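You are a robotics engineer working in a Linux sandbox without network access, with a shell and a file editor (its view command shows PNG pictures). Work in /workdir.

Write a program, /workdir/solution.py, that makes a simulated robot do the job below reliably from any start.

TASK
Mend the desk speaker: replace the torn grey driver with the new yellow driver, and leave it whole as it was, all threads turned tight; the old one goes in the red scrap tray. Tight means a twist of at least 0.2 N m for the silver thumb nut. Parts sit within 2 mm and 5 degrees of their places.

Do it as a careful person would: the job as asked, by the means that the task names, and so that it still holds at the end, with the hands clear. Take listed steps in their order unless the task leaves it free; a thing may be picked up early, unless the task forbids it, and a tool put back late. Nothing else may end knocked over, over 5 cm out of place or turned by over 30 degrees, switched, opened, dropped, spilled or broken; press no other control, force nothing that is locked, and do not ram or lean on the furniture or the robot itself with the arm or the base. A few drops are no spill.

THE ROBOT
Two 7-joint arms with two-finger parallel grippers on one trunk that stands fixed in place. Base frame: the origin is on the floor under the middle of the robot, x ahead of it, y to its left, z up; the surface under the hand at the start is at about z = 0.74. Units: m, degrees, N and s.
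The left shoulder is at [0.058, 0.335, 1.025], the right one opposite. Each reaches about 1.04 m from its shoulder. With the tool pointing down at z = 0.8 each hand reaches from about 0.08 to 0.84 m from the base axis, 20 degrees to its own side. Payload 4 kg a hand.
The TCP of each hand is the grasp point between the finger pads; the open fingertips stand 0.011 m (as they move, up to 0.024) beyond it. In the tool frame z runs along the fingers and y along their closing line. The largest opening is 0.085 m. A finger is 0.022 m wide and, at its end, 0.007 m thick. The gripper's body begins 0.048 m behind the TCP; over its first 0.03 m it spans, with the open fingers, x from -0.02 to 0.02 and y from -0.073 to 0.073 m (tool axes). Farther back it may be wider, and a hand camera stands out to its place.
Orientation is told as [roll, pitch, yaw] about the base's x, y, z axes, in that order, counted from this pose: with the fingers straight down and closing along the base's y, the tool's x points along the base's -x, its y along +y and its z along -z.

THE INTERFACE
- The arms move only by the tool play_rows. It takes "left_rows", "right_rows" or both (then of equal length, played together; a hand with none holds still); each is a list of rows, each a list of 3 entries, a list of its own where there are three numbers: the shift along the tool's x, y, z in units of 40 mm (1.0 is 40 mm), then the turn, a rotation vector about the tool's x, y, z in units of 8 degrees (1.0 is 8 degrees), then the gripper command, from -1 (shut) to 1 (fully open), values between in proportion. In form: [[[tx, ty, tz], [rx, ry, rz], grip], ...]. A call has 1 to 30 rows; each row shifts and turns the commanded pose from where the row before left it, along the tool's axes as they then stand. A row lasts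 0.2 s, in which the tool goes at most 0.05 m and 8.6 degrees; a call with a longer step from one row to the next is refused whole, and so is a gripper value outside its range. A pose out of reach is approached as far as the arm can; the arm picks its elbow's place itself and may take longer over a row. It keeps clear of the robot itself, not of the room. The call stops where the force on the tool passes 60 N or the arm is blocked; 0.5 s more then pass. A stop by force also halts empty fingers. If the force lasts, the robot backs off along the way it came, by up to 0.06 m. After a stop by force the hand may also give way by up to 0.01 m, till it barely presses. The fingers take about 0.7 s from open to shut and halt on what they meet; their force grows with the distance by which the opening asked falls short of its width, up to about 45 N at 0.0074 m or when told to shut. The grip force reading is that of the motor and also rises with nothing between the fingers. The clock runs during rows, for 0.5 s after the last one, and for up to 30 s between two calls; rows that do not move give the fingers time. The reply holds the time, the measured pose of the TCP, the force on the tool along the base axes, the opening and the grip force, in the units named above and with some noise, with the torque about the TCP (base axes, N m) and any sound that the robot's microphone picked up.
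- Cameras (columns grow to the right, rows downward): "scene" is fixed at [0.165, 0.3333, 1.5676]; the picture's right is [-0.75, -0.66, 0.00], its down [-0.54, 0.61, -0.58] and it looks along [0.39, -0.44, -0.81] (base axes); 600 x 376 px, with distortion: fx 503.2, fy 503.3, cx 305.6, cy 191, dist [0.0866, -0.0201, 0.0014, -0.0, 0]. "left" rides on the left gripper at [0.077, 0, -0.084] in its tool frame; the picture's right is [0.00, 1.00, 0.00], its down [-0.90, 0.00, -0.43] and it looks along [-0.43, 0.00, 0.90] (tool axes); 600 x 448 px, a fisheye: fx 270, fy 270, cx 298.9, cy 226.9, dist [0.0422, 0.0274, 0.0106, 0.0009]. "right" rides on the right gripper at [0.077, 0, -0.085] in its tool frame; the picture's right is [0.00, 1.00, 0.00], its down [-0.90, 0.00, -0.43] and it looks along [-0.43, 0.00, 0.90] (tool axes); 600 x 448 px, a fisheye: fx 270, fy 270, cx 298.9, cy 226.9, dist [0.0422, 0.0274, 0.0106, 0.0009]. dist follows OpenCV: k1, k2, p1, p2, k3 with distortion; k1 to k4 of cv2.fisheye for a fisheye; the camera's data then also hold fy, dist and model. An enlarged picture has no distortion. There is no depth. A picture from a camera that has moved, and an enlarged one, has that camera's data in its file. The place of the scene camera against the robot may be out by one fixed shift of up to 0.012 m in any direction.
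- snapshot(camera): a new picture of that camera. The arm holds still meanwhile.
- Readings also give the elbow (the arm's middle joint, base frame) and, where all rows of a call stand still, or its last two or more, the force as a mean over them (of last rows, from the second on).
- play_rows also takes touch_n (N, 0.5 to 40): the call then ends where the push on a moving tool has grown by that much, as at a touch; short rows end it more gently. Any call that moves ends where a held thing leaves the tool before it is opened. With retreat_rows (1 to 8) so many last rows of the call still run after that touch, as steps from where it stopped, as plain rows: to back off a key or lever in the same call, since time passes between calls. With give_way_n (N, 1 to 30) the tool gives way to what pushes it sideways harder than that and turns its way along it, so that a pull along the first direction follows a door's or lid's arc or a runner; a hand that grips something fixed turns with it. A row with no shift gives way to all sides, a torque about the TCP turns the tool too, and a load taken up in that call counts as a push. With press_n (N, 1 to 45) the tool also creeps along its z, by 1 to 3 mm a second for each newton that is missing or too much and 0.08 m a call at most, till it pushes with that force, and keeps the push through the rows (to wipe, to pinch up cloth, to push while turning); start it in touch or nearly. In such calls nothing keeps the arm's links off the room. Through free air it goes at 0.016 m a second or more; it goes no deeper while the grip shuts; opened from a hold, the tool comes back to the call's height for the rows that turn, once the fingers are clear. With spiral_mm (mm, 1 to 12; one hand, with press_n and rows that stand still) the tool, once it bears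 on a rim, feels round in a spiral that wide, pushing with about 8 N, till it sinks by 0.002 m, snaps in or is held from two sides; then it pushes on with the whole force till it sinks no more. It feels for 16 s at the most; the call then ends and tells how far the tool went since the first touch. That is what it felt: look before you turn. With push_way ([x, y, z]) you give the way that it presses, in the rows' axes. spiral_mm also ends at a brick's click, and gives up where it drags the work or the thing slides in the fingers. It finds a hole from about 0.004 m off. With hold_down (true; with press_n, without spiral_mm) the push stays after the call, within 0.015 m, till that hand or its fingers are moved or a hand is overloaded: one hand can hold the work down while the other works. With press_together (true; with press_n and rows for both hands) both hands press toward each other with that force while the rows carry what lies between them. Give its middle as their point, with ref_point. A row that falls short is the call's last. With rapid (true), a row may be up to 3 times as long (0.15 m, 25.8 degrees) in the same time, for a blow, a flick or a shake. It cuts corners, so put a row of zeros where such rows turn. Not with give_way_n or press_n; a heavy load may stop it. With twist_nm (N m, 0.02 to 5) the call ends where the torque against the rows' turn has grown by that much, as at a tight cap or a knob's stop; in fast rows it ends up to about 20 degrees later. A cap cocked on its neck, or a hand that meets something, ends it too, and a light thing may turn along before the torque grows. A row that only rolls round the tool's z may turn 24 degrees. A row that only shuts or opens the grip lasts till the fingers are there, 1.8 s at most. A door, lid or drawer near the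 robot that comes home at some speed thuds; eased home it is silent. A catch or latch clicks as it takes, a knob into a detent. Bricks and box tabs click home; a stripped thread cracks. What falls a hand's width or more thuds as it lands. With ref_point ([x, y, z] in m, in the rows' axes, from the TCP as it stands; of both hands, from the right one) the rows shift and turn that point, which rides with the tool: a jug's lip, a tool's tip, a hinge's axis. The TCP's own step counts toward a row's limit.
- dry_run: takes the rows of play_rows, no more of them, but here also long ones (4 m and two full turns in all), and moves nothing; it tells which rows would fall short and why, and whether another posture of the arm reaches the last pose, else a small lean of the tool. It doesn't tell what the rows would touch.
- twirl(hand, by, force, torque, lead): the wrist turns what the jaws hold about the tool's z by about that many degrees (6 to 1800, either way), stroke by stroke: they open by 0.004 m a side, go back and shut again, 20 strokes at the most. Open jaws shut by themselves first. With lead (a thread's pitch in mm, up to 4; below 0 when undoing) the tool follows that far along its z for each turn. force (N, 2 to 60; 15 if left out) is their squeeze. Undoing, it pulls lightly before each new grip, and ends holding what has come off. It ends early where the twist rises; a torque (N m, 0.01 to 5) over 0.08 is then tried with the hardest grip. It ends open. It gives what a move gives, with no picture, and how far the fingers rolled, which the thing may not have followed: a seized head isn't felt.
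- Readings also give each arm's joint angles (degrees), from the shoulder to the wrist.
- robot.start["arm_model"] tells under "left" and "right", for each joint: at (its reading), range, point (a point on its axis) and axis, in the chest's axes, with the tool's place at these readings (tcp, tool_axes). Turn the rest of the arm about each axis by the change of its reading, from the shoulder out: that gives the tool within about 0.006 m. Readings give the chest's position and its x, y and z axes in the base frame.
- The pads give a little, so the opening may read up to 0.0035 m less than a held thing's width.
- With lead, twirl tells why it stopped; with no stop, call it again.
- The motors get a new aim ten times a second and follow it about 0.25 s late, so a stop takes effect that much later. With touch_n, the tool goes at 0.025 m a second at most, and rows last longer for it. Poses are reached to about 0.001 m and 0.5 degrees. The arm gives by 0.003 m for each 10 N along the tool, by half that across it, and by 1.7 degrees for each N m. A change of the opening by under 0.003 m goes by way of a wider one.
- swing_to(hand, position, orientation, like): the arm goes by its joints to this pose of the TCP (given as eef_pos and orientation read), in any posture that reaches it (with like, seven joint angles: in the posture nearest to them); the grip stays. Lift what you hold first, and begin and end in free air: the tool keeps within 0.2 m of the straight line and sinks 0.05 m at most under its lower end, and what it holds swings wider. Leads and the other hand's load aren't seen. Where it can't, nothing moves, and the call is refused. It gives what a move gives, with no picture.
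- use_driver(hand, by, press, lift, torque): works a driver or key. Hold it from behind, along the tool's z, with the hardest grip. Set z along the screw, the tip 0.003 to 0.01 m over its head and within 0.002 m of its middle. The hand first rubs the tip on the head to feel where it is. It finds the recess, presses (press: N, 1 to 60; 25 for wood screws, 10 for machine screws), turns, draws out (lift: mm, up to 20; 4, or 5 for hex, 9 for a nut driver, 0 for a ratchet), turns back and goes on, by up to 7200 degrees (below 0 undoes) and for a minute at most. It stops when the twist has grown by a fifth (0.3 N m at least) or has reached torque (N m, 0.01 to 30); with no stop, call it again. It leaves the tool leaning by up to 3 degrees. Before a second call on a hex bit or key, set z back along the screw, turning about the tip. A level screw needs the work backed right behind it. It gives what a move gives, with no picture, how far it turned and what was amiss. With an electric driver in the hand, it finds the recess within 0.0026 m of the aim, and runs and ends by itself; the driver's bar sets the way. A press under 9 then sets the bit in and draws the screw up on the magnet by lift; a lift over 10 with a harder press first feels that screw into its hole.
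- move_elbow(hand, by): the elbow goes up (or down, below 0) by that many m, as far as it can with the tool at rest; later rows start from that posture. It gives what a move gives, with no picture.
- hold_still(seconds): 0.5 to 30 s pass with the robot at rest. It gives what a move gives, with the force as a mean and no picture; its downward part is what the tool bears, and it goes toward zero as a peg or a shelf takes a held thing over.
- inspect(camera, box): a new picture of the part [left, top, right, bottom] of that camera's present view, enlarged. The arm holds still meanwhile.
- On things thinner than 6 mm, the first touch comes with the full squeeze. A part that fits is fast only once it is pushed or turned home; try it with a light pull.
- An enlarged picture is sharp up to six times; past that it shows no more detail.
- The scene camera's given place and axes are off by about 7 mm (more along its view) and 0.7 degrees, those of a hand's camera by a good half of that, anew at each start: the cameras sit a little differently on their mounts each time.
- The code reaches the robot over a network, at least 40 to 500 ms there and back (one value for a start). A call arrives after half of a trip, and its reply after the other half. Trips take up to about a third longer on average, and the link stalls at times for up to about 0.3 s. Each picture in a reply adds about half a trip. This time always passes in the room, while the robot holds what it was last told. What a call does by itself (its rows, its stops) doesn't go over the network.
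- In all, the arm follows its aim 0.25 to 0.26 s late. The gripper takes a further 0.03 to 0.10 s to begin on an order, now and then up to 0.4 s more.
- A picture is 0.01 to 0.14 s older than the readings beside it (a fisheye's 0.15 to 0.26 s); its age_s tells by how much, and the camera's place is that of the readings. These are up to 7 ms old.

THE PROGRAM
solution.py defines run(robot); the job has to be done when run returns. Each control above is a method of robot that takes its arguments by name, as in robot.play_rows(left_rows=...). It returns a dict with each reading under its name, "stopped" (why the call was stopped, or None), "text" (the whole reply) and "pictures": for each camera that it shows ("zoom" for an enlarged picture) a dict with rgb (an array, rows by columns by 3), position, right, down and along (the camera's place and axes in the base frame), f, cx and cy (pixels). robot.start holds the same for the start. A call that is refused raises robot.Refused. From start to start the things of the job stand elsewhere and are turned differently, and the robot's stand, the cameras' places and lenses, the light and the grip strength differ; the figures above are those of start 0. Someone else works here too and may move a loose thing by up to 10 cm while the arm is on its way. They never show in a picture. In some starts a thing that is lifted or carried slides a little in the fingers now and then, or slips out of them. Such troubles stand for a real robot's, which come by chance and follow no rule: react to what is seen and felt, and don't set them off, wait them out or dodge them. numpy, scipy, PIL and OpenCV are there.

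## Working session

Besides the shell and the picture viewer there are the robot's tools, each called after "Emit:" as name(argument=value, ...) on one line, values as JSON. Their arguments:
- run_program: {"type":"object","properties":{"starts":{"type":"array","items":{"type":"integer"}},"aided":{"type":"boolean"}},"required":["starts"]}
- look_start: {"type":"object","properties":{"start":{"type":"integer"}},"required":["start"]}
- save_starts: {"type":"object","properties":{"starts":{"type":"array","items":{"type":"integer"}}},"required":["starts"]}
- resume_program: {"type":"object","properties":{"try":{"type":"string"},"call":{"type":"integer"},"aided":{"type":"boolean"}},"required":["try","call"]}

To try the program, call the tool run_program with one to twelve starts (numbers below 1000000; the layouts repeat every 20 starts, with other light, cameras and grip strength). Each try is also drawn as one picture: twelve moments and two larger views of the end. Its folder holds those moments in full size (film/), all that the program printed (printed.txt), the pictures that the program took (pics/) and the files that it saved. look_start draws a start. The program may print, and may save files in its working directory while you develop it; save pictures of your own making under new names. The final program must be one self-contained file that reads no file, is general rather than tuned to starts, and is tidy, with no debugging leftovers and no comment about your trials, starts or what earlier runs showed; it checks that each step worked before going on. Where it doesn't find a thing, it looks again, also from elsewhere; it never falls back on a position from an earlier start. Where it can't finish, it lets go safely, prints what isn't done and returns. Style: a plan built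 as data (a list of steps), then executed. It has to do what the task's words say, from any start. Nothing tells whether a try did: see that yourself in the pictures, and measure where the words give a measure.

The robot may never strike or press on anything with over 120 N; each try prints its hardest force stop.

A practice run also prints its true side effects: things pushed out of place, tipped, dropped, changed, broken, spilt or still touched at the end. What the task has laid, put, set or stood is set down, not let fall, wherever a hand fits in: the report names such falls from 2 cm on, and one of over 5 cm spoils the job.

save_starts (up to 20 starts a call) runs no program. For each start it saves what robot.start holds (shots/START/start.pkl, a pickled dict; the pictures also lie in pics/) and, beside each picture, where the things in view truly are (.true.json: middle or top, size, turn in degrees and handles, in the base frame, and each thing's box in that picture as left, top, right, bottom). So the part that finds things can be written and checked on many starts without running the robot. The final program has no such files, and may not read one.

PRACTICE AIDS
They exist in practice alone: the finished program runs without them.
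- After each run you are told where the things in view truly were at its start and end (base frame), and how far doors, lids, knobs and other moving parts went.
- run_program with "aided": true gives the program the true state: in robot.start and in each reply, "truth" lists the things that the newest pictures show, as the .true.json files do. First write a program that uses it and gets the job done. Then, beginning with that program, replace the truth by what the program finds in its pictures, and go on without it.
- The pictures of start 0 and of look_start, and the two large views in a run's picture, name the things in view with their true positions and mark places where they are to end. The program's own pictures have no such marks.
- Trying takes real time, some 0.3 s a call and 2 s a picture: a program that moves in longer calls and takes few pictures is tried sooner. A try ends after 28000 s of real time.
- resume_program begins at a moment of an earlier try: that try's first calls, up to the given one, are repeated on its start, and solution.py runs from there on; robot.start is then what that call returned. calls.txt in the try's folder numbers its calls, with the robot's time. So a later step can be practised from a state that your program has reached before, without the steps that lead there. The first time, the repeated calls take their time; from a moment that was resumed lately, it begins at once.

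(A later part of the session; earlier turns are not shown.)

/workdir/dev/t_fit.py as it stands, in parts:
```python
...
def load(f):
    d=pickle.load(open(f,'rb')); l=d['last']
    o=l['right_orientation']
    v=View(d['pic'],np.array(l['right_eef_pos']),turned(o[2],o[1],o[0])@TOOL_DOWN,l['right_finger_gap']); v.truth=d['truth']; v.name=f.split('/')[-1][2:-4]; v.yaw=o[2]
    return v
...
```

```bash
cd /workdir; python3 dev/t_stats.py | head -24; ls runs/004_start8 runs/004_start8/pics runs/004_start10/pics runs/007_start0/*.pkl | head -120
```

```text
{'name': 'desk speaker leaflet', 'centre': [0.716, -0.103, 0.873], 'size': [0.42, 0.193, 0.265], 'yaw': -89.0, 'tilt': 0, 'foot_top_z': [0.74, 1.005], 'box': [223, 232, 521, 436]}
{'name': 'red scrap tray', 'centre': [0.61, 0.205, 0.755], 'size': [0.12, 0.12, 0.03], 'yaw': -90.0, 'tilt': 0, 'foot_top_z': [0.74, 0.77], 'box': [485, 198, 551, 262]}
{'name': 'silver grille', 'centre': [0.514, -0.03, 0.826], 'size': [0.122, 0.057, 0.009], 'yaw': -93.0, 'tilt': 0, 'foot_top_z': [0.822, 0.831], 'box': [398, 164, 486, 214]}
0 [ 0.5  -0.22  1.05] cab [0.513, -0.054] -93.0 leaf [0.716, -0.103] -89.0 [0.42, 0.193, 0.265] A [-0.204 -0.03 ] B [-0.197 -0.123] drv ([0.542, -0.27], array([-0.177,  0.164])) tray [-0.101 -0.31 ]
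1 [ 0.49 -0.39  1.03] cab [0.435, -0.152] -135.0 leaf [0.671, -0.181] -91.0 [0.42, 0.193, 0.265] A [-0.252 -0.008] B [-0.187 -0.076] drv ([0.447, -0.336], array([-0.221,  0.159])) tray [-0.166 -0.283]
2 [ 0.45 -0.11  1.11] cab [0.449, -0.02] -101.0 leaf [0.727, -0.121] -94.0 [0.42, 0.193, 0.265] A [-0.287 -0.059] B [-0.276 -0.152] drv ([0.476, -0.258], array([-0.241,  0.154])) tray [-0.189 -0.314]
3 [ 0.46 -0.29  1.03] cab [0.49, -0.166] -91.0 leaf [0.687, -0.079] -87.0 [0.42, 0.193, 0.265] A [-0.203  0.1  ] B [-0.196  0.006] drv ([0.516, -0.3], array([-0.182,  0.212])) tray [-0.192 -0.166]
4 [ 0.45 -0.11  1.09] cab [0.438, -0.02] -68.0 leaf [0.742, 0.012] -92.0 [0.42, 0.193, 0.265] A [-0.293  0.064] B [-0.332 -0.022] drv ([0.549, -0.202], array([-0.185,  0.221])) tray [-0.189 -0.187]
5 [ 0.46 -0.39  1.07] cab [0.386, -0.219] -65.0 leaf [0.668, -0.147] -88.0 [0.42, 0.193, 0.265] A [-0.275  0.083] B [-0.312 -0.003] drv ([0.512, -0.338], array([-0.163,  0.185])) tray [-0.233 -0.218]
6 [ 0.47 -0.42  1.04] cab [0.45, -0.242] -116.0 leaf [0.688, -0.155] -93.0 [0.42, 0.193, 0.265] A [-0.242  0.121] B [-0.205  0.034] drv ([0.474, -0.383], array([-0.202,  0.239])) tray [-0.232 -0.113]
7 [ 0.41 -0.22  1.11] cab [0.409, -0.09] -100.0 leaf [0.686, -0.084] -101.0 [0.42, 0.193, 0.265] A [-0.27   0.082] B [-0.272 -0.012] drv ([0.48, -0.182], array([-0.184,  0.136])) tray [-0.291 -0.158]
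8 [ 0.4  -0.37  1.11] cab [0.43, -0.16] -23.0 leaf [0.693, -0.075] -89.0 [0.42, 0.193, 0.265] A [-0.243  0.09 ] B [-0.329  0.052] drv None tray [-0.267 -0.172]
9 [ 0.47 -0.41  1.03] cab [0.391, -0.182] -130.0 leaf [0.673, -0.222] -94.0 [0.42, 0.193, 0.265] A [-0.298 -0.002] B [-0.242 -0.078] drv ([0.46, -0.327], array([-0.205,  0.12 ])) tray [-0.245 -0.24 ]
10 [ 0.46 -0.6   1.04] cab [0.5, -0.313] -21.0 leaf [0.786, -0.224] -88.0 [0.42, 0.193, 0.265] A [-0.268  0.088] B [-0.354  0.051] drv ([0.605, -0.333], array([-0.185,  0.103])) tray [-0.266 -0.101]
11 [ 0.48 -0.26  1.06] cab [0.393, -0.134] -140.0 leaf [0.681, -0.184] -87.0 [0.42, 0.193, 0.265] A [-0.303 -0.051] B [-0.228 -0.108] drv ([0.374, -0.346], array([-0.315,  0.146])) tray [-0.156 -0.298]
12 [ 0.42 -0.35  1.11] cab [0.392, -0.186] -140.0 leaf [0.683, -0.196] -90.0 [0.42, 0.193, 0.265] A [-0.309  0.005] B [-0.237 -0.056] drv ([0.449, -0.421], array([-0.234,  0.225])) tray [-0.173 -0.201]
13 [ 0.52 -0.35  1.02] cab [0.438, -0.146] -122.0 leaf [0.694, -0.126] -89.0 [0.42, 0.193, 0.265] A [-0.269  0.035] B [-0.218 -0.044] drv ([0.465, -0.349], array([-0.233,  0.219])) tray [-0.18  -0.234]
14 [ 0.43 -0.65  1.02] cab [0.403, -0.348] -68.0 leaf [0.646, -0.244] -78.0 [0.42, 0.193, 0.265] A [-0.255  0.074] B [-0.272 -0.019] drv ([0.453, -0.466], array([-0.235,  0.177])) tray [-0.186 -0.214]
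15 [ 0.52 -0.54  1.02] cab [0.47, -0.215] -107.0 leaf [0.681, -0.14] -92.0 [0.42, 0.193, 0.265] A [-0.214  0.105] B [-0.19   0.014] drv ([0.494, -0.365], array([-0.179,  0.231])) tray [-0.232 -0.167]
16 [ 0.4  -0.23  1.11] cab [0.511, -0.113] -50.0 leaf [0.737, -0.053] -91.0 [0.42, 0.193, 0.265] A [-0.21   0.081] B [-0.271  0.01 ] drv ([0.65, -0.356], array([-0.082,  0.304])) tray [-0.181 -0.205]
17 [ 0.44 -0.32  1.07] cab [0.493, -0.196] -128.0 leaf [0.732, 0.004] -90.0 [0.42, 0.193, 0.265] A [-0.253  0.218] B [-0.195  0.144] drv ([0.52, -0.348], array([-0.212,  0.352])) tray [-0.215 -0.075]
18 [ 0.49 -0.56  1.05] cab [0.379, -0.212] -73.0 leaf [0.695, -0.143] -89.0 [0.42, 0.193, 0.265] A [-0.311  0.086] B [-0.337 -0.005] drv ([0.507, -0.368], array([-0.192,  0.222])) tray [-0.182 -0.201]
19 [ 0.52 -0.15  1.03] cab [0.433, -0.024] -89.0 leaf [0.671, -0.142] -91.0 [0.42, 0.193, 0.265] A [-0.239 -0.091] B [-0.243 -0.185] drv ([0.513, -0.228], array([-0.156,  0.089])) tray [-0.116 -0.295]
   cream | yellow | red tray | mat | grille
runs/007_start0/s_apart.pkl
runs/007_start0/z_above_grille.pkl
runs/007_start0/z_above_nutA.pkl
runs/007_start0/z_above_nutB.pkl
runs/007_start0/z_above_old.pkl
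runs/007_start0/z_above_plate.pkl
runs/007_start0/z_above_washA.pkl
runs/007_start0/z_above_washB.pkl
runs/007_start0/z_cal0.pkl
runs/007_start0/z_cal1.pkl
runs/007_start0/z_cal2.pkl
runs/007_start0/z_cal3.pkl
runs/007_start0/z_empty.pkl
runs/007_start0/z_hand_grille.pkl
runs/007_start0/z_hand_nutA.pkl
runs/007_start0/z_hand_nutB.pkl
runs/007_start0/z_hand_old.pkl
runs/007_start0/z_hand_plate.pkl
runs/007_start0/z_hand_washA.pkl
runs/007_start0/z_hand_washB.pkl
runs/007_start0/z_over_tray.pkl
runs/007_start0/z_overview.pkl
runs/007_start0/z_overview_zoom.pkl
runs/007_start0/z_table_grille.pkl
runs/007_start0/z_table_nutA.pkl
runs/007_start0/z_table_nutB.pkl
runs/007_start0/z_table_plate.pkl
runs/007_start0/z_table_washA.pkl
runs/007_start0/z_table_washB.pkl
runs/007_start0/z_tray.pkl

runs/004_start10/pics:
000_left.json
000_left.png
000_right.json
000_right.png
000_scene.json
000_scene.png
004_right.json
004_right.png
005_zoom.json
005_zoom.png
008_right.json
008_right.png
009_zoom.json
009_zoom.png

runs/004_start8:
calls.txt
film
film.png
pics
printed.txt
solution.py

runs/004_start8/pics:
000_left.json
000_left.png
000_right.json
000_right.png
000_scene.json
000_scene.png
003_right.json
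003_right.png
004_zoom.json
004_zoom.png
008_right.json
008_right.png
009_zoom.json
009_zoom.png
```

View /workdir/start0/pics/000_right.png

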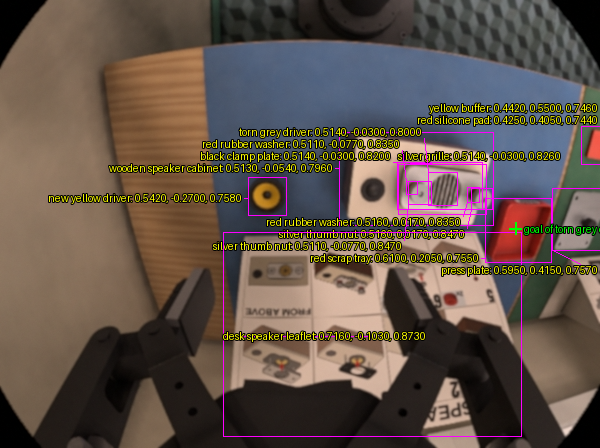

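Emit:
look_start(start=8)

```text
time: 0.0
left_eef_pos: [0.4539, 0.0727, 1.0584]
left_orientation: [0.0, 0.0, 0.0]
left_ft_force: [0.0, 0.2, 0.3]
left_wrist_torque: [-0.02, -0.01, -0.07]
left_finger_gap: 0.0854
left_grasp_force: 0.0
left_joint angles: [22.2, 23.4, -16.8, 75.7, 6.7, 81.9, 141.3]
left_elbow: [0.2161, 0.2735, 1.4108]
right_eef_pos: [0.396, -0.3721, 1.1051]
right_orientation: [0.0, 0.0, 0.0]
right_ft_force: [-0.1, -0.4, -0.5]
right_wrist_torque: [-0.02, -0.03, 0.01]
right_finger_gap: 0.0853
right_grasp_force: 0.0
right_joint angles: [20.1, 3.1, 29.6, 92.8, -1.5, 84.5, -170.4]
right_elbow: [0.0872, -0.3256, 1.4452]
chest position: [-0.0, 0.0001, 1.0248]
chest axes: [[1.0, 0.0, 0.0], [0.0, 1.0, 0.0], [0.0, 0.0, 1.0]]
pictures: runs/013_start8/pics/000_scene.png, runs/013_start8/pics/000_right.png, runs/013_start8/pics/000_left.png
```

View /workdir/runs/013_start8/pics/000_scene.png

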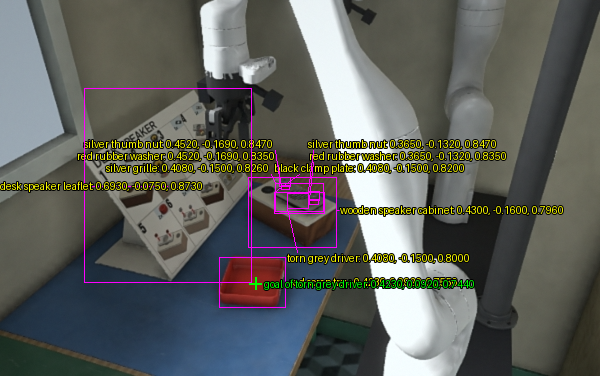

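```bash
cd /workdir; python3 - <<'E'
import cv2,numpy as np
ims=[cv2.imread(f'runs/004_start{s}/pics/{n}.png') for s,n in ((8,'004_zoom'),(8,'009_zoom'),(10,'005_zoom'),(10,'009_zoom'))]
print([i.shape for i in ims])
ims=[cv2.resize(i,(600,450)) for i in ims]
cv2.imwrite('/tmp/m.png',np.vstack([np.hstack(ims[:2]),np.hstack(ims[2:])]))
E
cat runs/004_start8/printed.txt | head -30; python3 - <<'E'
import json
for s in (8,10):
  for c in ('right','left','scene'):
    for t in json.load(open(f'/workdir/shots/{s}/pics/000_{c}.true.json'))['things']:
        if c=='right' or 'yellow d' in t['name']: print(s,c,t)
E
```

```text
[(600, 600, 3), (600, 600, 3), (600, 600, 3), (600, 600, 3)]
[]
STOP stopped in row 9 (right hand): the arm was blocked; the commanded pose is now the measured one
[]
8 right {'name': 'wooden speaker cabinet', 'centre': [0.43, -0.16, 0.796], 'size': [0.2, 0.11, 0.112], 'yaw': -23.0, 'tilt': 0, 'foot_top_z': [0.74, 0.852], 'box': [365, 106, 493, 249]}
8 right {'name': 'black clamp plate', 'centre': [0.408, -0.15, 0.82], 'size': [0.122, 0.06, 0.004], 'yaw': -23.0, 'tilt': 0, 'foot_top_z': [0.818, 0.822], 'box': [411, 129, 463, 206]}
8 right {'name': 'silver grille', 'centre': [0.408, -0.15, 0.826], 'size': [0.122, 0.057, 0.009], 'yaw': -23.0, 'tilt': 0, 'foot_top_z': [0.822, 0.831], 'box': [413, 129, 479, 213]}
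8 right {'name': 'red rubber washer', 'centre': [0.365, -0.132, 0.835], 'size': [0.02, 0.02, 0.009], 'yaw': -23.0, 'tilt': 0, 'foot_top_z': [0.831, 0.84], 'box': [459, 142, 469, 156]}
8 right {'name': 'red rubber washer', 'centre': [0.452, -0.169, 0.835], 'size': [0.02, 0.02, 0.009], 'yaw': -23.0, 'tilt': 0, 'foot_top_z': [0.831, 0.84], 'box': [429, 198, 439, 209]}
8 right {'name': 'silver thumb nut', 'centre': [0.365, -0.132, 0.847], 'size': [0.026, 0.026, 0.014], 'yaw': -23.0, 'tilt': 0, 'foot_top_z': [0.84, 0.854], 'box': [462, 140, 483, 162]}
8 right {'name': 'silver thumb nut', 'centre': [0.452, -0.169, 0.847], 'size': [0.026, 0.026, 0.014], 'yaw': -23.0, 'tilt': 0, 'foot_top_z': [0.84, 0.854], 'box': [431, 199, 449, 218]}
8 right {'name': 'torn grey driver', 'centre': [0.408, -0.15, 0.8], 'size': [0.056, 0.056, 0.036], 'yaw': -23.0, 'tilt': 0, 'foot_top_z': [0.782, 0.818], 'box': [427, 158, 461, 190]}
8 right {'name': 'scrap', 'top': [0.423, 0.092, 0.744], 'size': [0.114, 0.114], 'yaw': -76.0}
8 right {'name': 'red scrap tray', 'centre': [0.423, 0.092, 0.755], 'size': [0.12, 0.12, 0.03], 'yaw': -76.0, 'tilt': 0, 'foot_top_z': [0.74, 0.77], 'box': [497, 140, 560, 216]}
8 right {'name': 'desk speaker leaflet', 'centre': [0.693, -0.075, 0.873], 'size': [0.42, 0.193, 0.265], 'yaw': -89.0, 'tilt': 0, 'foot_top_z': [0.74, 1.005], 'box': [333, 247, 581, 428]}
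10 right {'name': 'wooden speaker cabinet', 'centre': [0.5, -0.313, 0.812], 'size': [0.2, 0.11, 0.112], 'yaw': -21.0, 'tilt': 10, 'foot_top_z': [0.74, 0.883], 'box': [415, 118, 541, 284]}
10 right {'name': 'new yellow driver', 'centre': [0.605, -0.333, 0.763], 'size': [0.056, 0.056, 0.036], 'yaw': -79.0, 'tilt': 8, 'foot_top_z': [0.74, 0.786], 'box': [438, 257, 459, 272]}
10 right {'name': 'black clamp plate', 'centre': [0.475, -0.303, 0.832], 'size': [0.122, 0.06, 0.004], 'yaw': -22.0, 'tilt': 10, 'foot_top_z': [0.819, 0.844], 'box': [475, 144, 523, 240]}
10 right {'name': 'silver grille', 'centre': [0.475, -0.302, 0.838], 'size': [0.122, 0.057, 0.009], 'yaw': -22.0, 'tilt': 10, 'foot_top_z': [0.823, 0.853], 'box': [478, 145, 540, 243]}
10 right {'name': 'red rubber washer', 'centre': [0.43, -0.286, 0.839], 'size': [0.02, 0.02, 0.009], 'yaw': -20.0, 'tilt': 10, 'foot_top_z': [0.833, 0.845], 'box': [522, 158, 533, 174]}
10 right {'name': 'red rubber washer', 'centre': [0.516, -0.319, 0.855], 'size': [0.02, 0.02, 0.009], 'yaw': -21.0, 'tilt': 10, 'foot_top_z': [0.849, 0.861], 'box': [496, 222, 506, 236]}
10 right {'name': 'silver thumb nut', 'centre': [0.427, -0.285, 0.85], 'size': [0.026, 0.026, 0.014], 'yaw': -21.0, 'tilt': 10, 'foot_top_z': [0.841, 0.859], 'box': [528, 155, 548, 178]}
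10 right {'name': 'silver thumb nut', 'centre': [0.514, -0.318, 0.866], 'size': [0.026, 0.026, 0.014], 'yaw': -21.0, 'tilt': 10, 'foot_top_z': [0.857, 0.875], 'box': [500, 222, 519, 243]}
10 right {'name': 'torn grey driver', 'centre': [0.477, -0.305, 0.812], 'size': [0.056, 0.056, 0.036], 'yaw': -25.0, 'tilt': 10, 'foot_top_z': [0.789, 0.834], 'box': [489, 177, 521, 212]}
10 right {'name': 'scrap', 'top': [0.517, -0.132, 0.744], 'size': [0.114, 0.114], 'yaw': 27.0}
10 right {'name': 'red scrap tray', 'centre': [0.517, -0.132, 0.755], 'size': [0.12, 0.12, 0.03], 'yaw': 27.0, 'tilt': 0, 'foot_top_z': [0.74, 0.77], 'box': [514, 162, 572, 247]}
10 right {'name': 'desk speaker leaflet', 'centre': [0.786, -0.224, 0.873], 'size': [0.42, 0.193, 0.265], 'yaw': -88.0, 'tilt': 0, 'foot_top_z': [0.74, 1.005], 'box': [359, 264, 622, 470]}
10 left {'name': 'new yellow driver', 'centre': [0.605, -0.333, 0.763], 'size': [0.056, 0.056, 0.036], 'yaw': -79.0, 'tilt': 8, 'foot_top_z': [0.74, 0.786]}
10 scene {'name': 'new yellow driver', 'centre': [0.605, -0.333, 0.763], 'size': [0.056, 0.056, 0.036], 'yaw': -79.0, 'tilt': 8, 'foot_top_z': [0.74, 0.786], 'box': [349, 105, 371, 115]}
```

View /tmp/m.png

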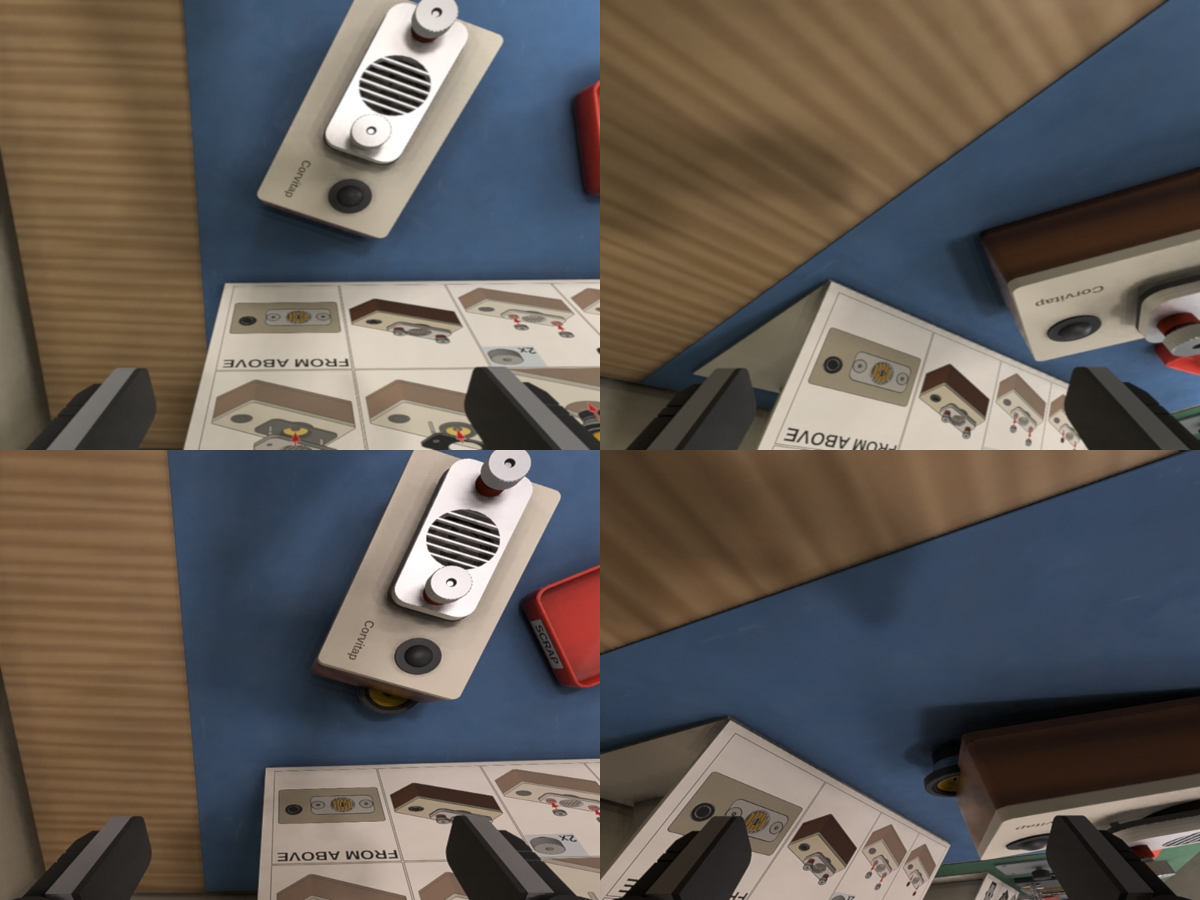

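Emit:
save_starts(starts=[100,101,102,103,104,105,106,107,108,109,110,111,112,113,114,115,116,117,118,119])

```text
shots/100: start.pkl, pics/000_scene.true.json, pics/000_right.true.json, pics/000_left.true.json
shots/101: start.pkl, pics/000_scene.true.json, pics/000_right.true.json, pics/000_left.true.json
shots/102: start.pkl, pics/000_scene.true.json, pics/000_right.true.json, pics/000_left.true.json
shots/103: start.pkl, pics/000_scene.true.json, pics/000_right.true.json, pics/000_left.true.json
shots/104: start.pkl, pics/000_scene.true.json, pics/000_right.true.json, pics/000_left.true.json
shots/105: start.pkl, pics/000_scene.true.json, pics/000_right.true.json, pics/000_left.true.json
shots/106: start.pkl, pics/000_scene.true.json, pics/000_right.true.json, pics/000_left.true.json
shots/107: start.pkl, pics/000_scene.true.json, pics/000_right.true.json, pics/000_left.true.json
shots/108: start.pkl, pics/000_scene.true.json, pics/000_right.true.json, pics/000_left.true.json
shots/109: start.pkl, pics/000_scene.true.json, pics/000_right.true.json, pics/000_left.true.json
shots/110: start.pkl, pics/000_scene.true.json, pics/000_right.true.json, pics/000_left.true.json
shots/111: start.pkl, pics/000_scene.true.json, pics/000_right.true.json, pics/000_left.true.json
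shots/112: start.pkl, pics/000_scene.true.json, pics/000_right.true.json, pics/000_left.true.json
shots/113: start.pkl, pics/000_scene.true.json, pics/000_right.true.json, pics/000_left.true.json
shots/114: start.pkl, pics/000_scene.true.json, pics/000_right.true.json, pics/000_left.true.json
shots/115: start.pkl, pics/000_scene.true.json, pics/000_right.true.json, pics/000_left.true.json
shots/116: start.pkl, pics/000_scene.true.json, pics/000_right.true.json, pics/000_left.true.json
shots/117: start.pkl, pics/000_scene.true.json, pics/000_right.true.json, pics/000_left.true.json
shots/118: start.pkl, pics/000_scene.true.json, pics/000_right.true.json, pics/000_left.true.json
shots/119: start.pkl, pics/000_scene.true.json, pics/000_right.true.json, pics/000_left.true.json
```

```bash
cd /workdir; ls runs/009_start0/*.pkl runs/010_start0/*.pkl runs/011_start0/*.pkl runs/012_start0/*.pkl | xargs -n1 basename | tr '\n' ' '; cat dev/pk.py; cat dev/exp012.py; cat dev/exp007.py | head -80
```

```text
z_002_cal.pkl z_004_cal.pkl z_006_cal.pkl z_008_cal.pkl z_010_cal.pkl z_012_cal.pkl z_014_cal.pkl z_016_cal.pkl z_018_cal.pkl z_020_cal.pkl z_022_cal.pkl z_024_table_plate.pkl z_027_grip_plate.pkl z_009_table_old.pkl z_012_grip_old.pkl z_017_table_new.pkl z_020_grip_new.pkl z_022_hover_new.pkl z_026_put_new.pkl z_028_table_plate.pkl z_031_grip_plate.pkl z_033_hover_plate.pkl z_037_put_plate.pkl z_039_table_grille.pkl z_042_grip_grille.pkl z_044_hover_grille.pkl z_048_put_grille.pkl z_050_table_wash.pkl z_053_grip_wash.pkl z_055_hover_wash.pkl z_059_put_wash.pkl z_061_table_wash.pkl z_064_grip_wash.pkl z_066_hover_wash.pkl z_070_put_wash.pkl z_072_table_nut.pkl z_075_grip_nut.pkl z_077_hover_nut.pkl z_081_started.pkl z_105_seated.pkl z_115_tight.pkl z_117_end.pkl z_004_above.pkl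 z_006_g.pkl z_014_loose.pkl z_016_loose.pkl z_018_tw.pkl z_027_tight.pkl z_029_open.pkl z_032_undo.pkl z_034_loose.pkl z_036_light.pkl z_039_tw.pkl z_041_end.pkl z_003_table_wash.pkl z_006_grip_wash.pkl z_008_hover_wash.pkl z_012_hover_wash.pkl z_018_hover_wash.pkl z_022_hover_wash.pkl z_027_hover_wash.pkl z_035_table_nut.pkl z_038_grip_nut.pkl z_040_hover_nut.pkl z_046_hover_nut.pkl z_050_hover_nut.pkl z_055_hover_nut.pkl z_063_table_grille.pkl z_066_grip_grille.pkl z_068_hover_grille.pkl z_074_hover_grille.pkl z_080_hover_grille.pkl z_085_hover_grille.pkl z_090_end.pkl import sys,pickle,numpy as np,cv2
def sheet(files,cols=4,W=450,out='/tmp/m.png'):
    ims=[]
    for f in files:
        im=pickle.load(open(f,'rb'))['pic']['rgb']; c=np.zeros((600,600,3),np.uint8); c[:im.shape[0],:im.shape[1]]=im
        c=cv2.resize(c,(W,W),interpolation=cv2.INTER_AREA); cv2.putText(c,f.split('/')[-1][2:-4],(4,14),0,0.5,(0,255,0),1); ims.append(c)
    while len(ims)%cols: ims.append(ims[0]*0)
    cv2.imwrite(out,np.vstack([np.hstack(ims[i:i+cols]) for i in range(0,len(ims),cols)])[...,::-1])
if __name__=='__main__': sheet(sys.argv[1:])
CAB=np.vstack([oblong(.2,.11,.01,.072,np.nan),circle(.017,.0725,centre=(.071,.012))])
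P={'nut':('silver thumb',.026,.014,.002,np.vstack([circle(.013,.014),circle(.0033,.014,count=16)])),'wash':('washer',.02,.009,.0015,circle(.01,.009)),
   'grille':('grille',.057,.009,.002,np.vstack([oblong(.122,.058,.015,.009,.009),circle(.0037,.009,None,(.047,0),count=16),circle(.0037,.009,None,(-.047,0),count=16)])),'plate':('clamp',.06,.004,-.0003,oblong(.122,.06,.015,.004,0)),
   'new':('yellow driver',.056,.036,.0308,circle(.028,.036,np.nan)),'old':('grey driver',.056,.036,.0308,circle(.028,.036,np.nan))}
BOX=(150,80,450,380)
def run(robot):
    robot=Spy(robot); h=Hand(robot,'right'); h.yaw=h.measured_yaw()
    cab=np.array([.516,-.056,.74,0,0,-92.]); c=cab[:2].copy(); n=bearing(c)-180; V=[]
    cab=np.array([.5168,-.0573,.74,0,0,-92.26]); m=np.array([0.0012,0.0015,-0.0093,0.2412,-0.4395,0.2428])
    S=dict(cab=cab)
    def at(d): return S['cab'][:2]+d*heading(S['cab'][5])
    def relook(tag):
        v=h.view(BOX,tag); S['cab'],_,s=fit([v],CAB,S['cab'],[.003,.003,0,0,0,1.5],m,reaches=(.003,.0015,.001)); print('   cab',S['cab'],round(s,2),true_of('cabinet')['centre']); return v
    def pick(key,xy,z0,yaw,lean=0,usefit=True):
        name,w,ht,up,o=P[key]; zg=z0+up+fingertip(w); h.opening=w+.013
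        h.play(h.line(z=max(.90,h.aim[2]))+h.line(xy,max(.90,zg+.05),yaw,lean)+h.line(z=zg+ht-up+.028)+h.wait(3),tag='above'); v=h.view(BOX,'table_'+key)
        t=true_of(name,np.array(xy)); p0=np.array([*t['centre'][:2],z0,0,0,nearest(t['yaw'],yaw,180) if key in('grille','plate') else yaw])
        p,_,s=fit([v],o,p0,[.005,.005,0,0,0,3 if key in('grille','plate') else 0],m); print('   part',p,s,t['centre'],t['yaw'],t['tilt'])
        if not usefit: p=p0
        h.play(h.line(p[:2],h.aim[2]-.012,p[5])+h.line(z=zg,step=.005),touch_n=6,tag='down')
        h.play(h.wait(1,0),trust=0,tag='grip'); h.view(BOX,'grip_'+key)
        S['off']=((p[:3]-h.position)@h.tool)[0]; print('   off',S['off'])
        return up+fingertip(w)
    def setdown(key,xy,z0,yaw,drop):
        h.play(h.line(z=.93 if key=='old' else .90,step=.02)+h.line(xy,yaw=yaw,lean=0)+h.line(z=z0+drop+.008),tag='over')
        h.play(h.line(z=z0+drop-.005,step=.003),touch_n=3,tag='set')
        h.play(h.wait(1,P[key][1]+.012)+h.line(z=.90),tag='free')
    def insert(key,d,seat,yaw,drop,off=(0,0),release=True):
        name=P[key][0]; top=.852
        h.play(h.line(z=top+.008+drop,step=.03)+h.line(at(d),yaw=yaw,lean=0)+h.wait(3),tag='hover'); relook('hover_'+key); t=true_of(name,h.position); print('   held',t['centre'],t['yaw'],t['tilt'])
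        if key in('grille','plate'): yaw=nearest(S['cab'][5],yaw,180)
        h.play(h.line(at(d)+off,top+.003+drop if key!='new' else .818+drop,yaw)+h.wait(1),trust=.7,tag='fine')
        h.play(h.line(at(d)+off,step=.004)+h.line(z=seat+drop-.004,step=.004),touch_n=8,tag='insert'); print('   bottom at',h.position[2]-drop)
        if release:
            h.play(h.wait(1,P[key][1]+.012)+h.line(z=.90)+h.wait(2),tag='free'); relook('put_'+key); t=true_of(name,h.position); print('   put',t['centre'],t['yaw'],t['tilt'])
    def said(): 
        t=h.reply['text']; print('      >',t[t.find('hardest at'):][15:].replace('\n',' | '))
    def trial(key,d,yaw,drop,off,method,depth):
        print('==',key,off,method); top=.852
        h.play(h.line(z=top+.010+drop,step=.03)+h.line(at(d),yaw=yaw,lean=0)+h.wait(3),tag='hover'); relook('hover_'+key); t=true_of(P[key][0],h.position); print('   held',np.round(((np.array(t['centre'])-h.position)@h.tool)*1e3,1),t['tilt'])
        if key=='grille': yaw=nearest(S['cab'][5],yaw,180)
        xy=at(d)+np.array(off)*1e-3+S['off']*heading(yaw)
        h.play(h.line(xy,yaw=yaw)+h.line(z=top+.003+drop,step=.003)+h.wait(1),trust=.8,tag='fine')
        def down(f,**o):
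            stop=h.play(h.line(h.aim if o.pop('here',0) else xy,depth+drop,step=.003),touch_n=f,tag='insert',**o); print('   bottom %.4f'%(h.position[2]-drop),np.round((h.position[:2]-at(d)-S['off']*heading(yaw))*1e3,1)); return stop
        if method=='again':
            if down(5):
                for k in range(2):
                    if not down(6,here=1): break
        if method=='spiral':
            if down(4):
                h.play(h.wait(1),trust=1.0,press_n=6,spiral_mm=4,tag='spiral'); said(); print('   bottom %.4f'%(h.position[2]-drop),np.round((h.position[:2]-at(d)-S['off']*heading(yaw))*1e3,1))
        if method=='give':
            down(8,give_way_n=1); said(); h.follow(1.0)
    h.play(h.line(z=1.0))
    drop=pick('wash',[.439,-.24],.74,-190)
    for off,method in (((0,0),'again'),((1,0),'again'),((0,1),'give'),((0,1.8),'spiral'),((-2.5,0),'spiral')): trial('wash',-.071,-190,drop,off,method,.838)
    setdown('wash',[.439,-.24],.74,-190,drop)
    drop=pick('nut',[.389,-.22],.74,-200)
    for off,method in (((0,0),'again'),((0.7,0),'give'),((0,1.2),'spiral'),((-2,0),'spiral')): trial('nut',.023,-200,drop,off,method,.844)
    setdown('nut',[.389,-.22],.74,-200,drop)
    drop=pick('grille',[.387,.111],.74,-92)
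    for off,method in (((0,0),'again'),((1,0),'again'),((0,1.8),'spiral'),((-2,0),'spiral')): trial('grille',-.024,-92,drop,off,method,.835)
    h.play(h.line(z=.90)+h.wait(3)); relook('end'); t=true_of('grille',h.position); print('   held',np.round(((np.array(t['centre'])-h.position)@h.tool)*1e3,1),t['tilt'])
import numpy as np, cv2, pickle, os
from scipy.spatial.transform import Rotation as Rot
from scipy.optimize import least_squares
np.set_printoptions(precision=4, suppress=True, linewidth=160)
R0=np.diag([-1.0,1,-1]); Z=[0,0,0]
def ori(yaw,lean=0): return Rot.from_euler('yz',[lean,yaw],degrees=True).as_matrix()@R0
def G(gap): return float(np.clip(gap/0.085*2-1,-1,1))
def tip(g): return float(np.interp(g,[0,.024,.04,.058,.07,.085],[.024,.0238,.0224,.0194,.0162,.0109]))
def unit(d): return np.array([np.cos(np.radians(d)),np.sin(np.radians(d))])
def az(p): return np.degrees(np.arctan2(p[1]+0.335,p[0]-0.058))
class Arm:
    def __init__(s,robot,side):
        s.r,s.side,s.last,s.grip=robot,side,robot.start,1.0
        s.p,s.R=s.pose(); s.yaw=s.last[side+'_orientation'][2]; s.lean=0
    def pose(s): return np.array(s.last[s.side+'_eef_pos']),Rot.from_euler('xyz',s.last[s.side+'_orientation'],degrees=True).as_matrix()@R0
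    def get(s,k): return s.last[s.side+'_'+k]
    def seg(s,p=None,yaw=None,lean=None,gap=None,step=0.045):
        p=s.p if p is None else np.array(p,float); yaw=s.yaw if yaw is None else yaw; lean=s.lean if lean is None else lean
        if gap is not None: s.grip=G(gap)
        d=np.linalg.norm(p-s.p); rows=[]
        if d<0.003 and abs(yaw-s.yaw)>9 and lean==s.lean==0:
            E=ori(s.yaw); rows.append([list(s.R.T@(p-s.p)*[1,1,0]/0.04),list(Rot.from_matrix(s.R.T@E).as_rotvec(degrees=True)/8),s.grip])
            n=int(np.ceil(abs(yaw-s.yaw)/22))
            rows+=[[[0,0,-(p[2]-s.p[2])/n/0.04],[0,0,-(yaw-s.yaw)/n/8],s.grip] for i in range(n)]
        else:
            n=int(max(1,np.ceil(d/step),np.ceil(np.hypot(yaw-s.yaw,lean-s.lean)/7.8))); R=s.R
            for i in range(1,n+1):
                Rn=ori(s.yaw+(yaw-s.yaw)*i/n,s.lean+(lean-s.lean)*i/n)
                rows.append([list(R.T@(p-s.p)/n/0.04),list(Rot.from_matrix(R.T@Rn).as_rotvec(degrees=True)/8),s.grip]); R=Rn
        s.p,s.yaw,s.lean,s.R=p,yaw,lean,ori(yaw,lean)
        return [[[float(v) for v in a],[float(v) for v in b],g] for a,b,g in rows]
    def still(s,gap=None,n=1):
        if gap is not None: s.grip=G(gap)
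        return [[Z,Z,s.grip]]*n
    def play(s,rows,tag='',leak=0.3,**kw):
        for i in range(0,len(rows),30):
            s.last=s.r.play_rows(**{s.side+'_rows':rows[i:i+30]},**kw)
            if s.last['stopped']: break
        p,R=s.pose(); l=s.last
        print('%-9s'%tag,l['time'],p,'err',np.round((p-s.p)*1e3,1),np.round(Rot.from_matrix(R@s.R.T).as_rotvec(degrees=True),1),'F',s.get('ft_force'),'Tz',s.get('wrist_torque')[2],'gap',s.get('finger_gap'),s.get('grasp_force'),'j7',s.get('joint angles')[6],'elb',s.get('elbow')[1],(l['stopped'] or '')[:150],l.get('sound',''))
        if l['stopped']:
            s.yaw+=Rot.from_matrix(R@s.R.T).as_rotvec(degrees=True)[2]; s.p=p; s.R=R
        else:
            s.p=s.p+leak*(p-s.p); s.R=Rot.from_rotvec(leak*Rot.from_matrix(R@s.R.T).as_rotvec()).as_matrix()@s.R
        return l
    def go(s,p=None,yaw=None,lean=None,gap=None,step=0.045,tag='',**kw): return s.play(s.seg(p,yaw,lean,gap,step),tag,**kw)
    def z(s,z): return [s.p[0],s.p[1],z]
class View:
    def __init__(s,p):
        s.pic=p; s.img=cv2.GaussianBlur(p['rgb'].astype(np.float32),(0,0),1.0)
        s.R=Rot.from_matrix(np.column_stack([p['right'],p['down'],p['along']])).as_matrix(); s.p=np.array(p['position'])
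    def project(s,X,m):
        R=s.R@Rot.from_rotvec(m[3:]).as_matrix(); c=(X-(s.p+s.R@m[:3]))@R
        return np.stack([s.pic['cx']+s.pic['f']*c[...,0]/c[...,2],s.pic['cy']+s.pic['f']*c[...,1]/c[...,2]],-1)
def ring(r,cx,z,n=40,cy=0):
    a=np.linspace(0,2*np.pi,n,endpoint=False); N=np.stack([np.cos(a),np.sin(a),0*a],1)
    return N*r+[cx,cy,z],N
def rect(l,w,z,n=25,r=0.01,cx=0):
    P=[];N=[]
    for sx in(1,-1):
        for t in np.linspace(-w/2+r,w/2-r,n): P.append([cx+sx*l/2,t,z]);N.append([sx,0,0])
        for t in np.linspace(-l/2+r,l/2-r,n): P.append([cx+t,sx*w/2,z]);N.append([0,sx,0])
    return np.array(P),np.array(N,float)
def place(q,P,N):
    R=Rot.from_euler('z',q[2]).as_matrix(); return P@R.T+[q[0],q[1],0],N@R.T
def edges(v,m,P,N,w,reach):
    uv=v.project(P,m); T=np.cross([0,0,1],N)
    t=v.project(P+1e-4*T,m)-uv; n=np.stack([t[:,1],-t[:,0]],1); n/=np.linalg.norm(n,axis=1,keepdims=True)
    d=v.project(P+1e-4*N,m)-uv; sc=(d*n).sum(1)/1e-4; n*=np.sign(sc)[:,None]; sc=abs(sc)
    K=int(np.ceil(reach*np.median(sc)*2))+3; s=np.arange(-K,K+1)*0.5
    S=(uv[:,None]+s[None,:,None]*n[:,None]).astype(np.float32)
    pr=cv2.remap(v.img,S[...,0],S[...,1],cv2.INTER_LINEAR,borderMode=cv2.BORDER_REPLICATE)@np.array(w,np.float32)
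    g=pr[:,:-4]-pr[:,4:]; s=s[2:-2]
    i=np.clip(g.argmax(1),1,len(s)-2); k=np.arange(len(P)); a,b,c=g[k,i-1],g[k,i],g[k,i+1]
    off=s[i]+0.25*np.clip((a-c)/np.minimum(a-2*b+c,-1e-6),-2,2)
    return uv+off[:,None]*n,n,b*((uv>3)&(uv<596)).all(1),sc
CAB=[(rect(.2,.11,.812),[1,0.3,-0.3],1),(ring(.017,.071,.8125,cy=.012),[-.33]*3,0)]
def fitcab(V,q,m,cal=False,reaches=(0.004,0.002,0.001)):
    x=np.r_[q,m]
    for reach in reaches:
```

```bash
cd /workdir; python3 dev/pk.py runs/010_start0/z_{009,017,022,026,028,033,037,039,044,048,050,055,059,072,077,117}_*.pkl; python3 - <<'E'
import pickle,cv2
d=pickle.load(open('/workdir/runs/007_start0/z_overview.pkl','rb')); cv2.imwrite('/tmp/m2.png',cv2.resize(d['pic']['rgb'],None,fx=2,fy=2)[...,::-1]); print(d['last']['right_eef_pos'],d['last']['right_orientation'])
E
```

```text
[0.4208, -0.0604, 1.03] [-0.1, -0.1, 179.7]
```

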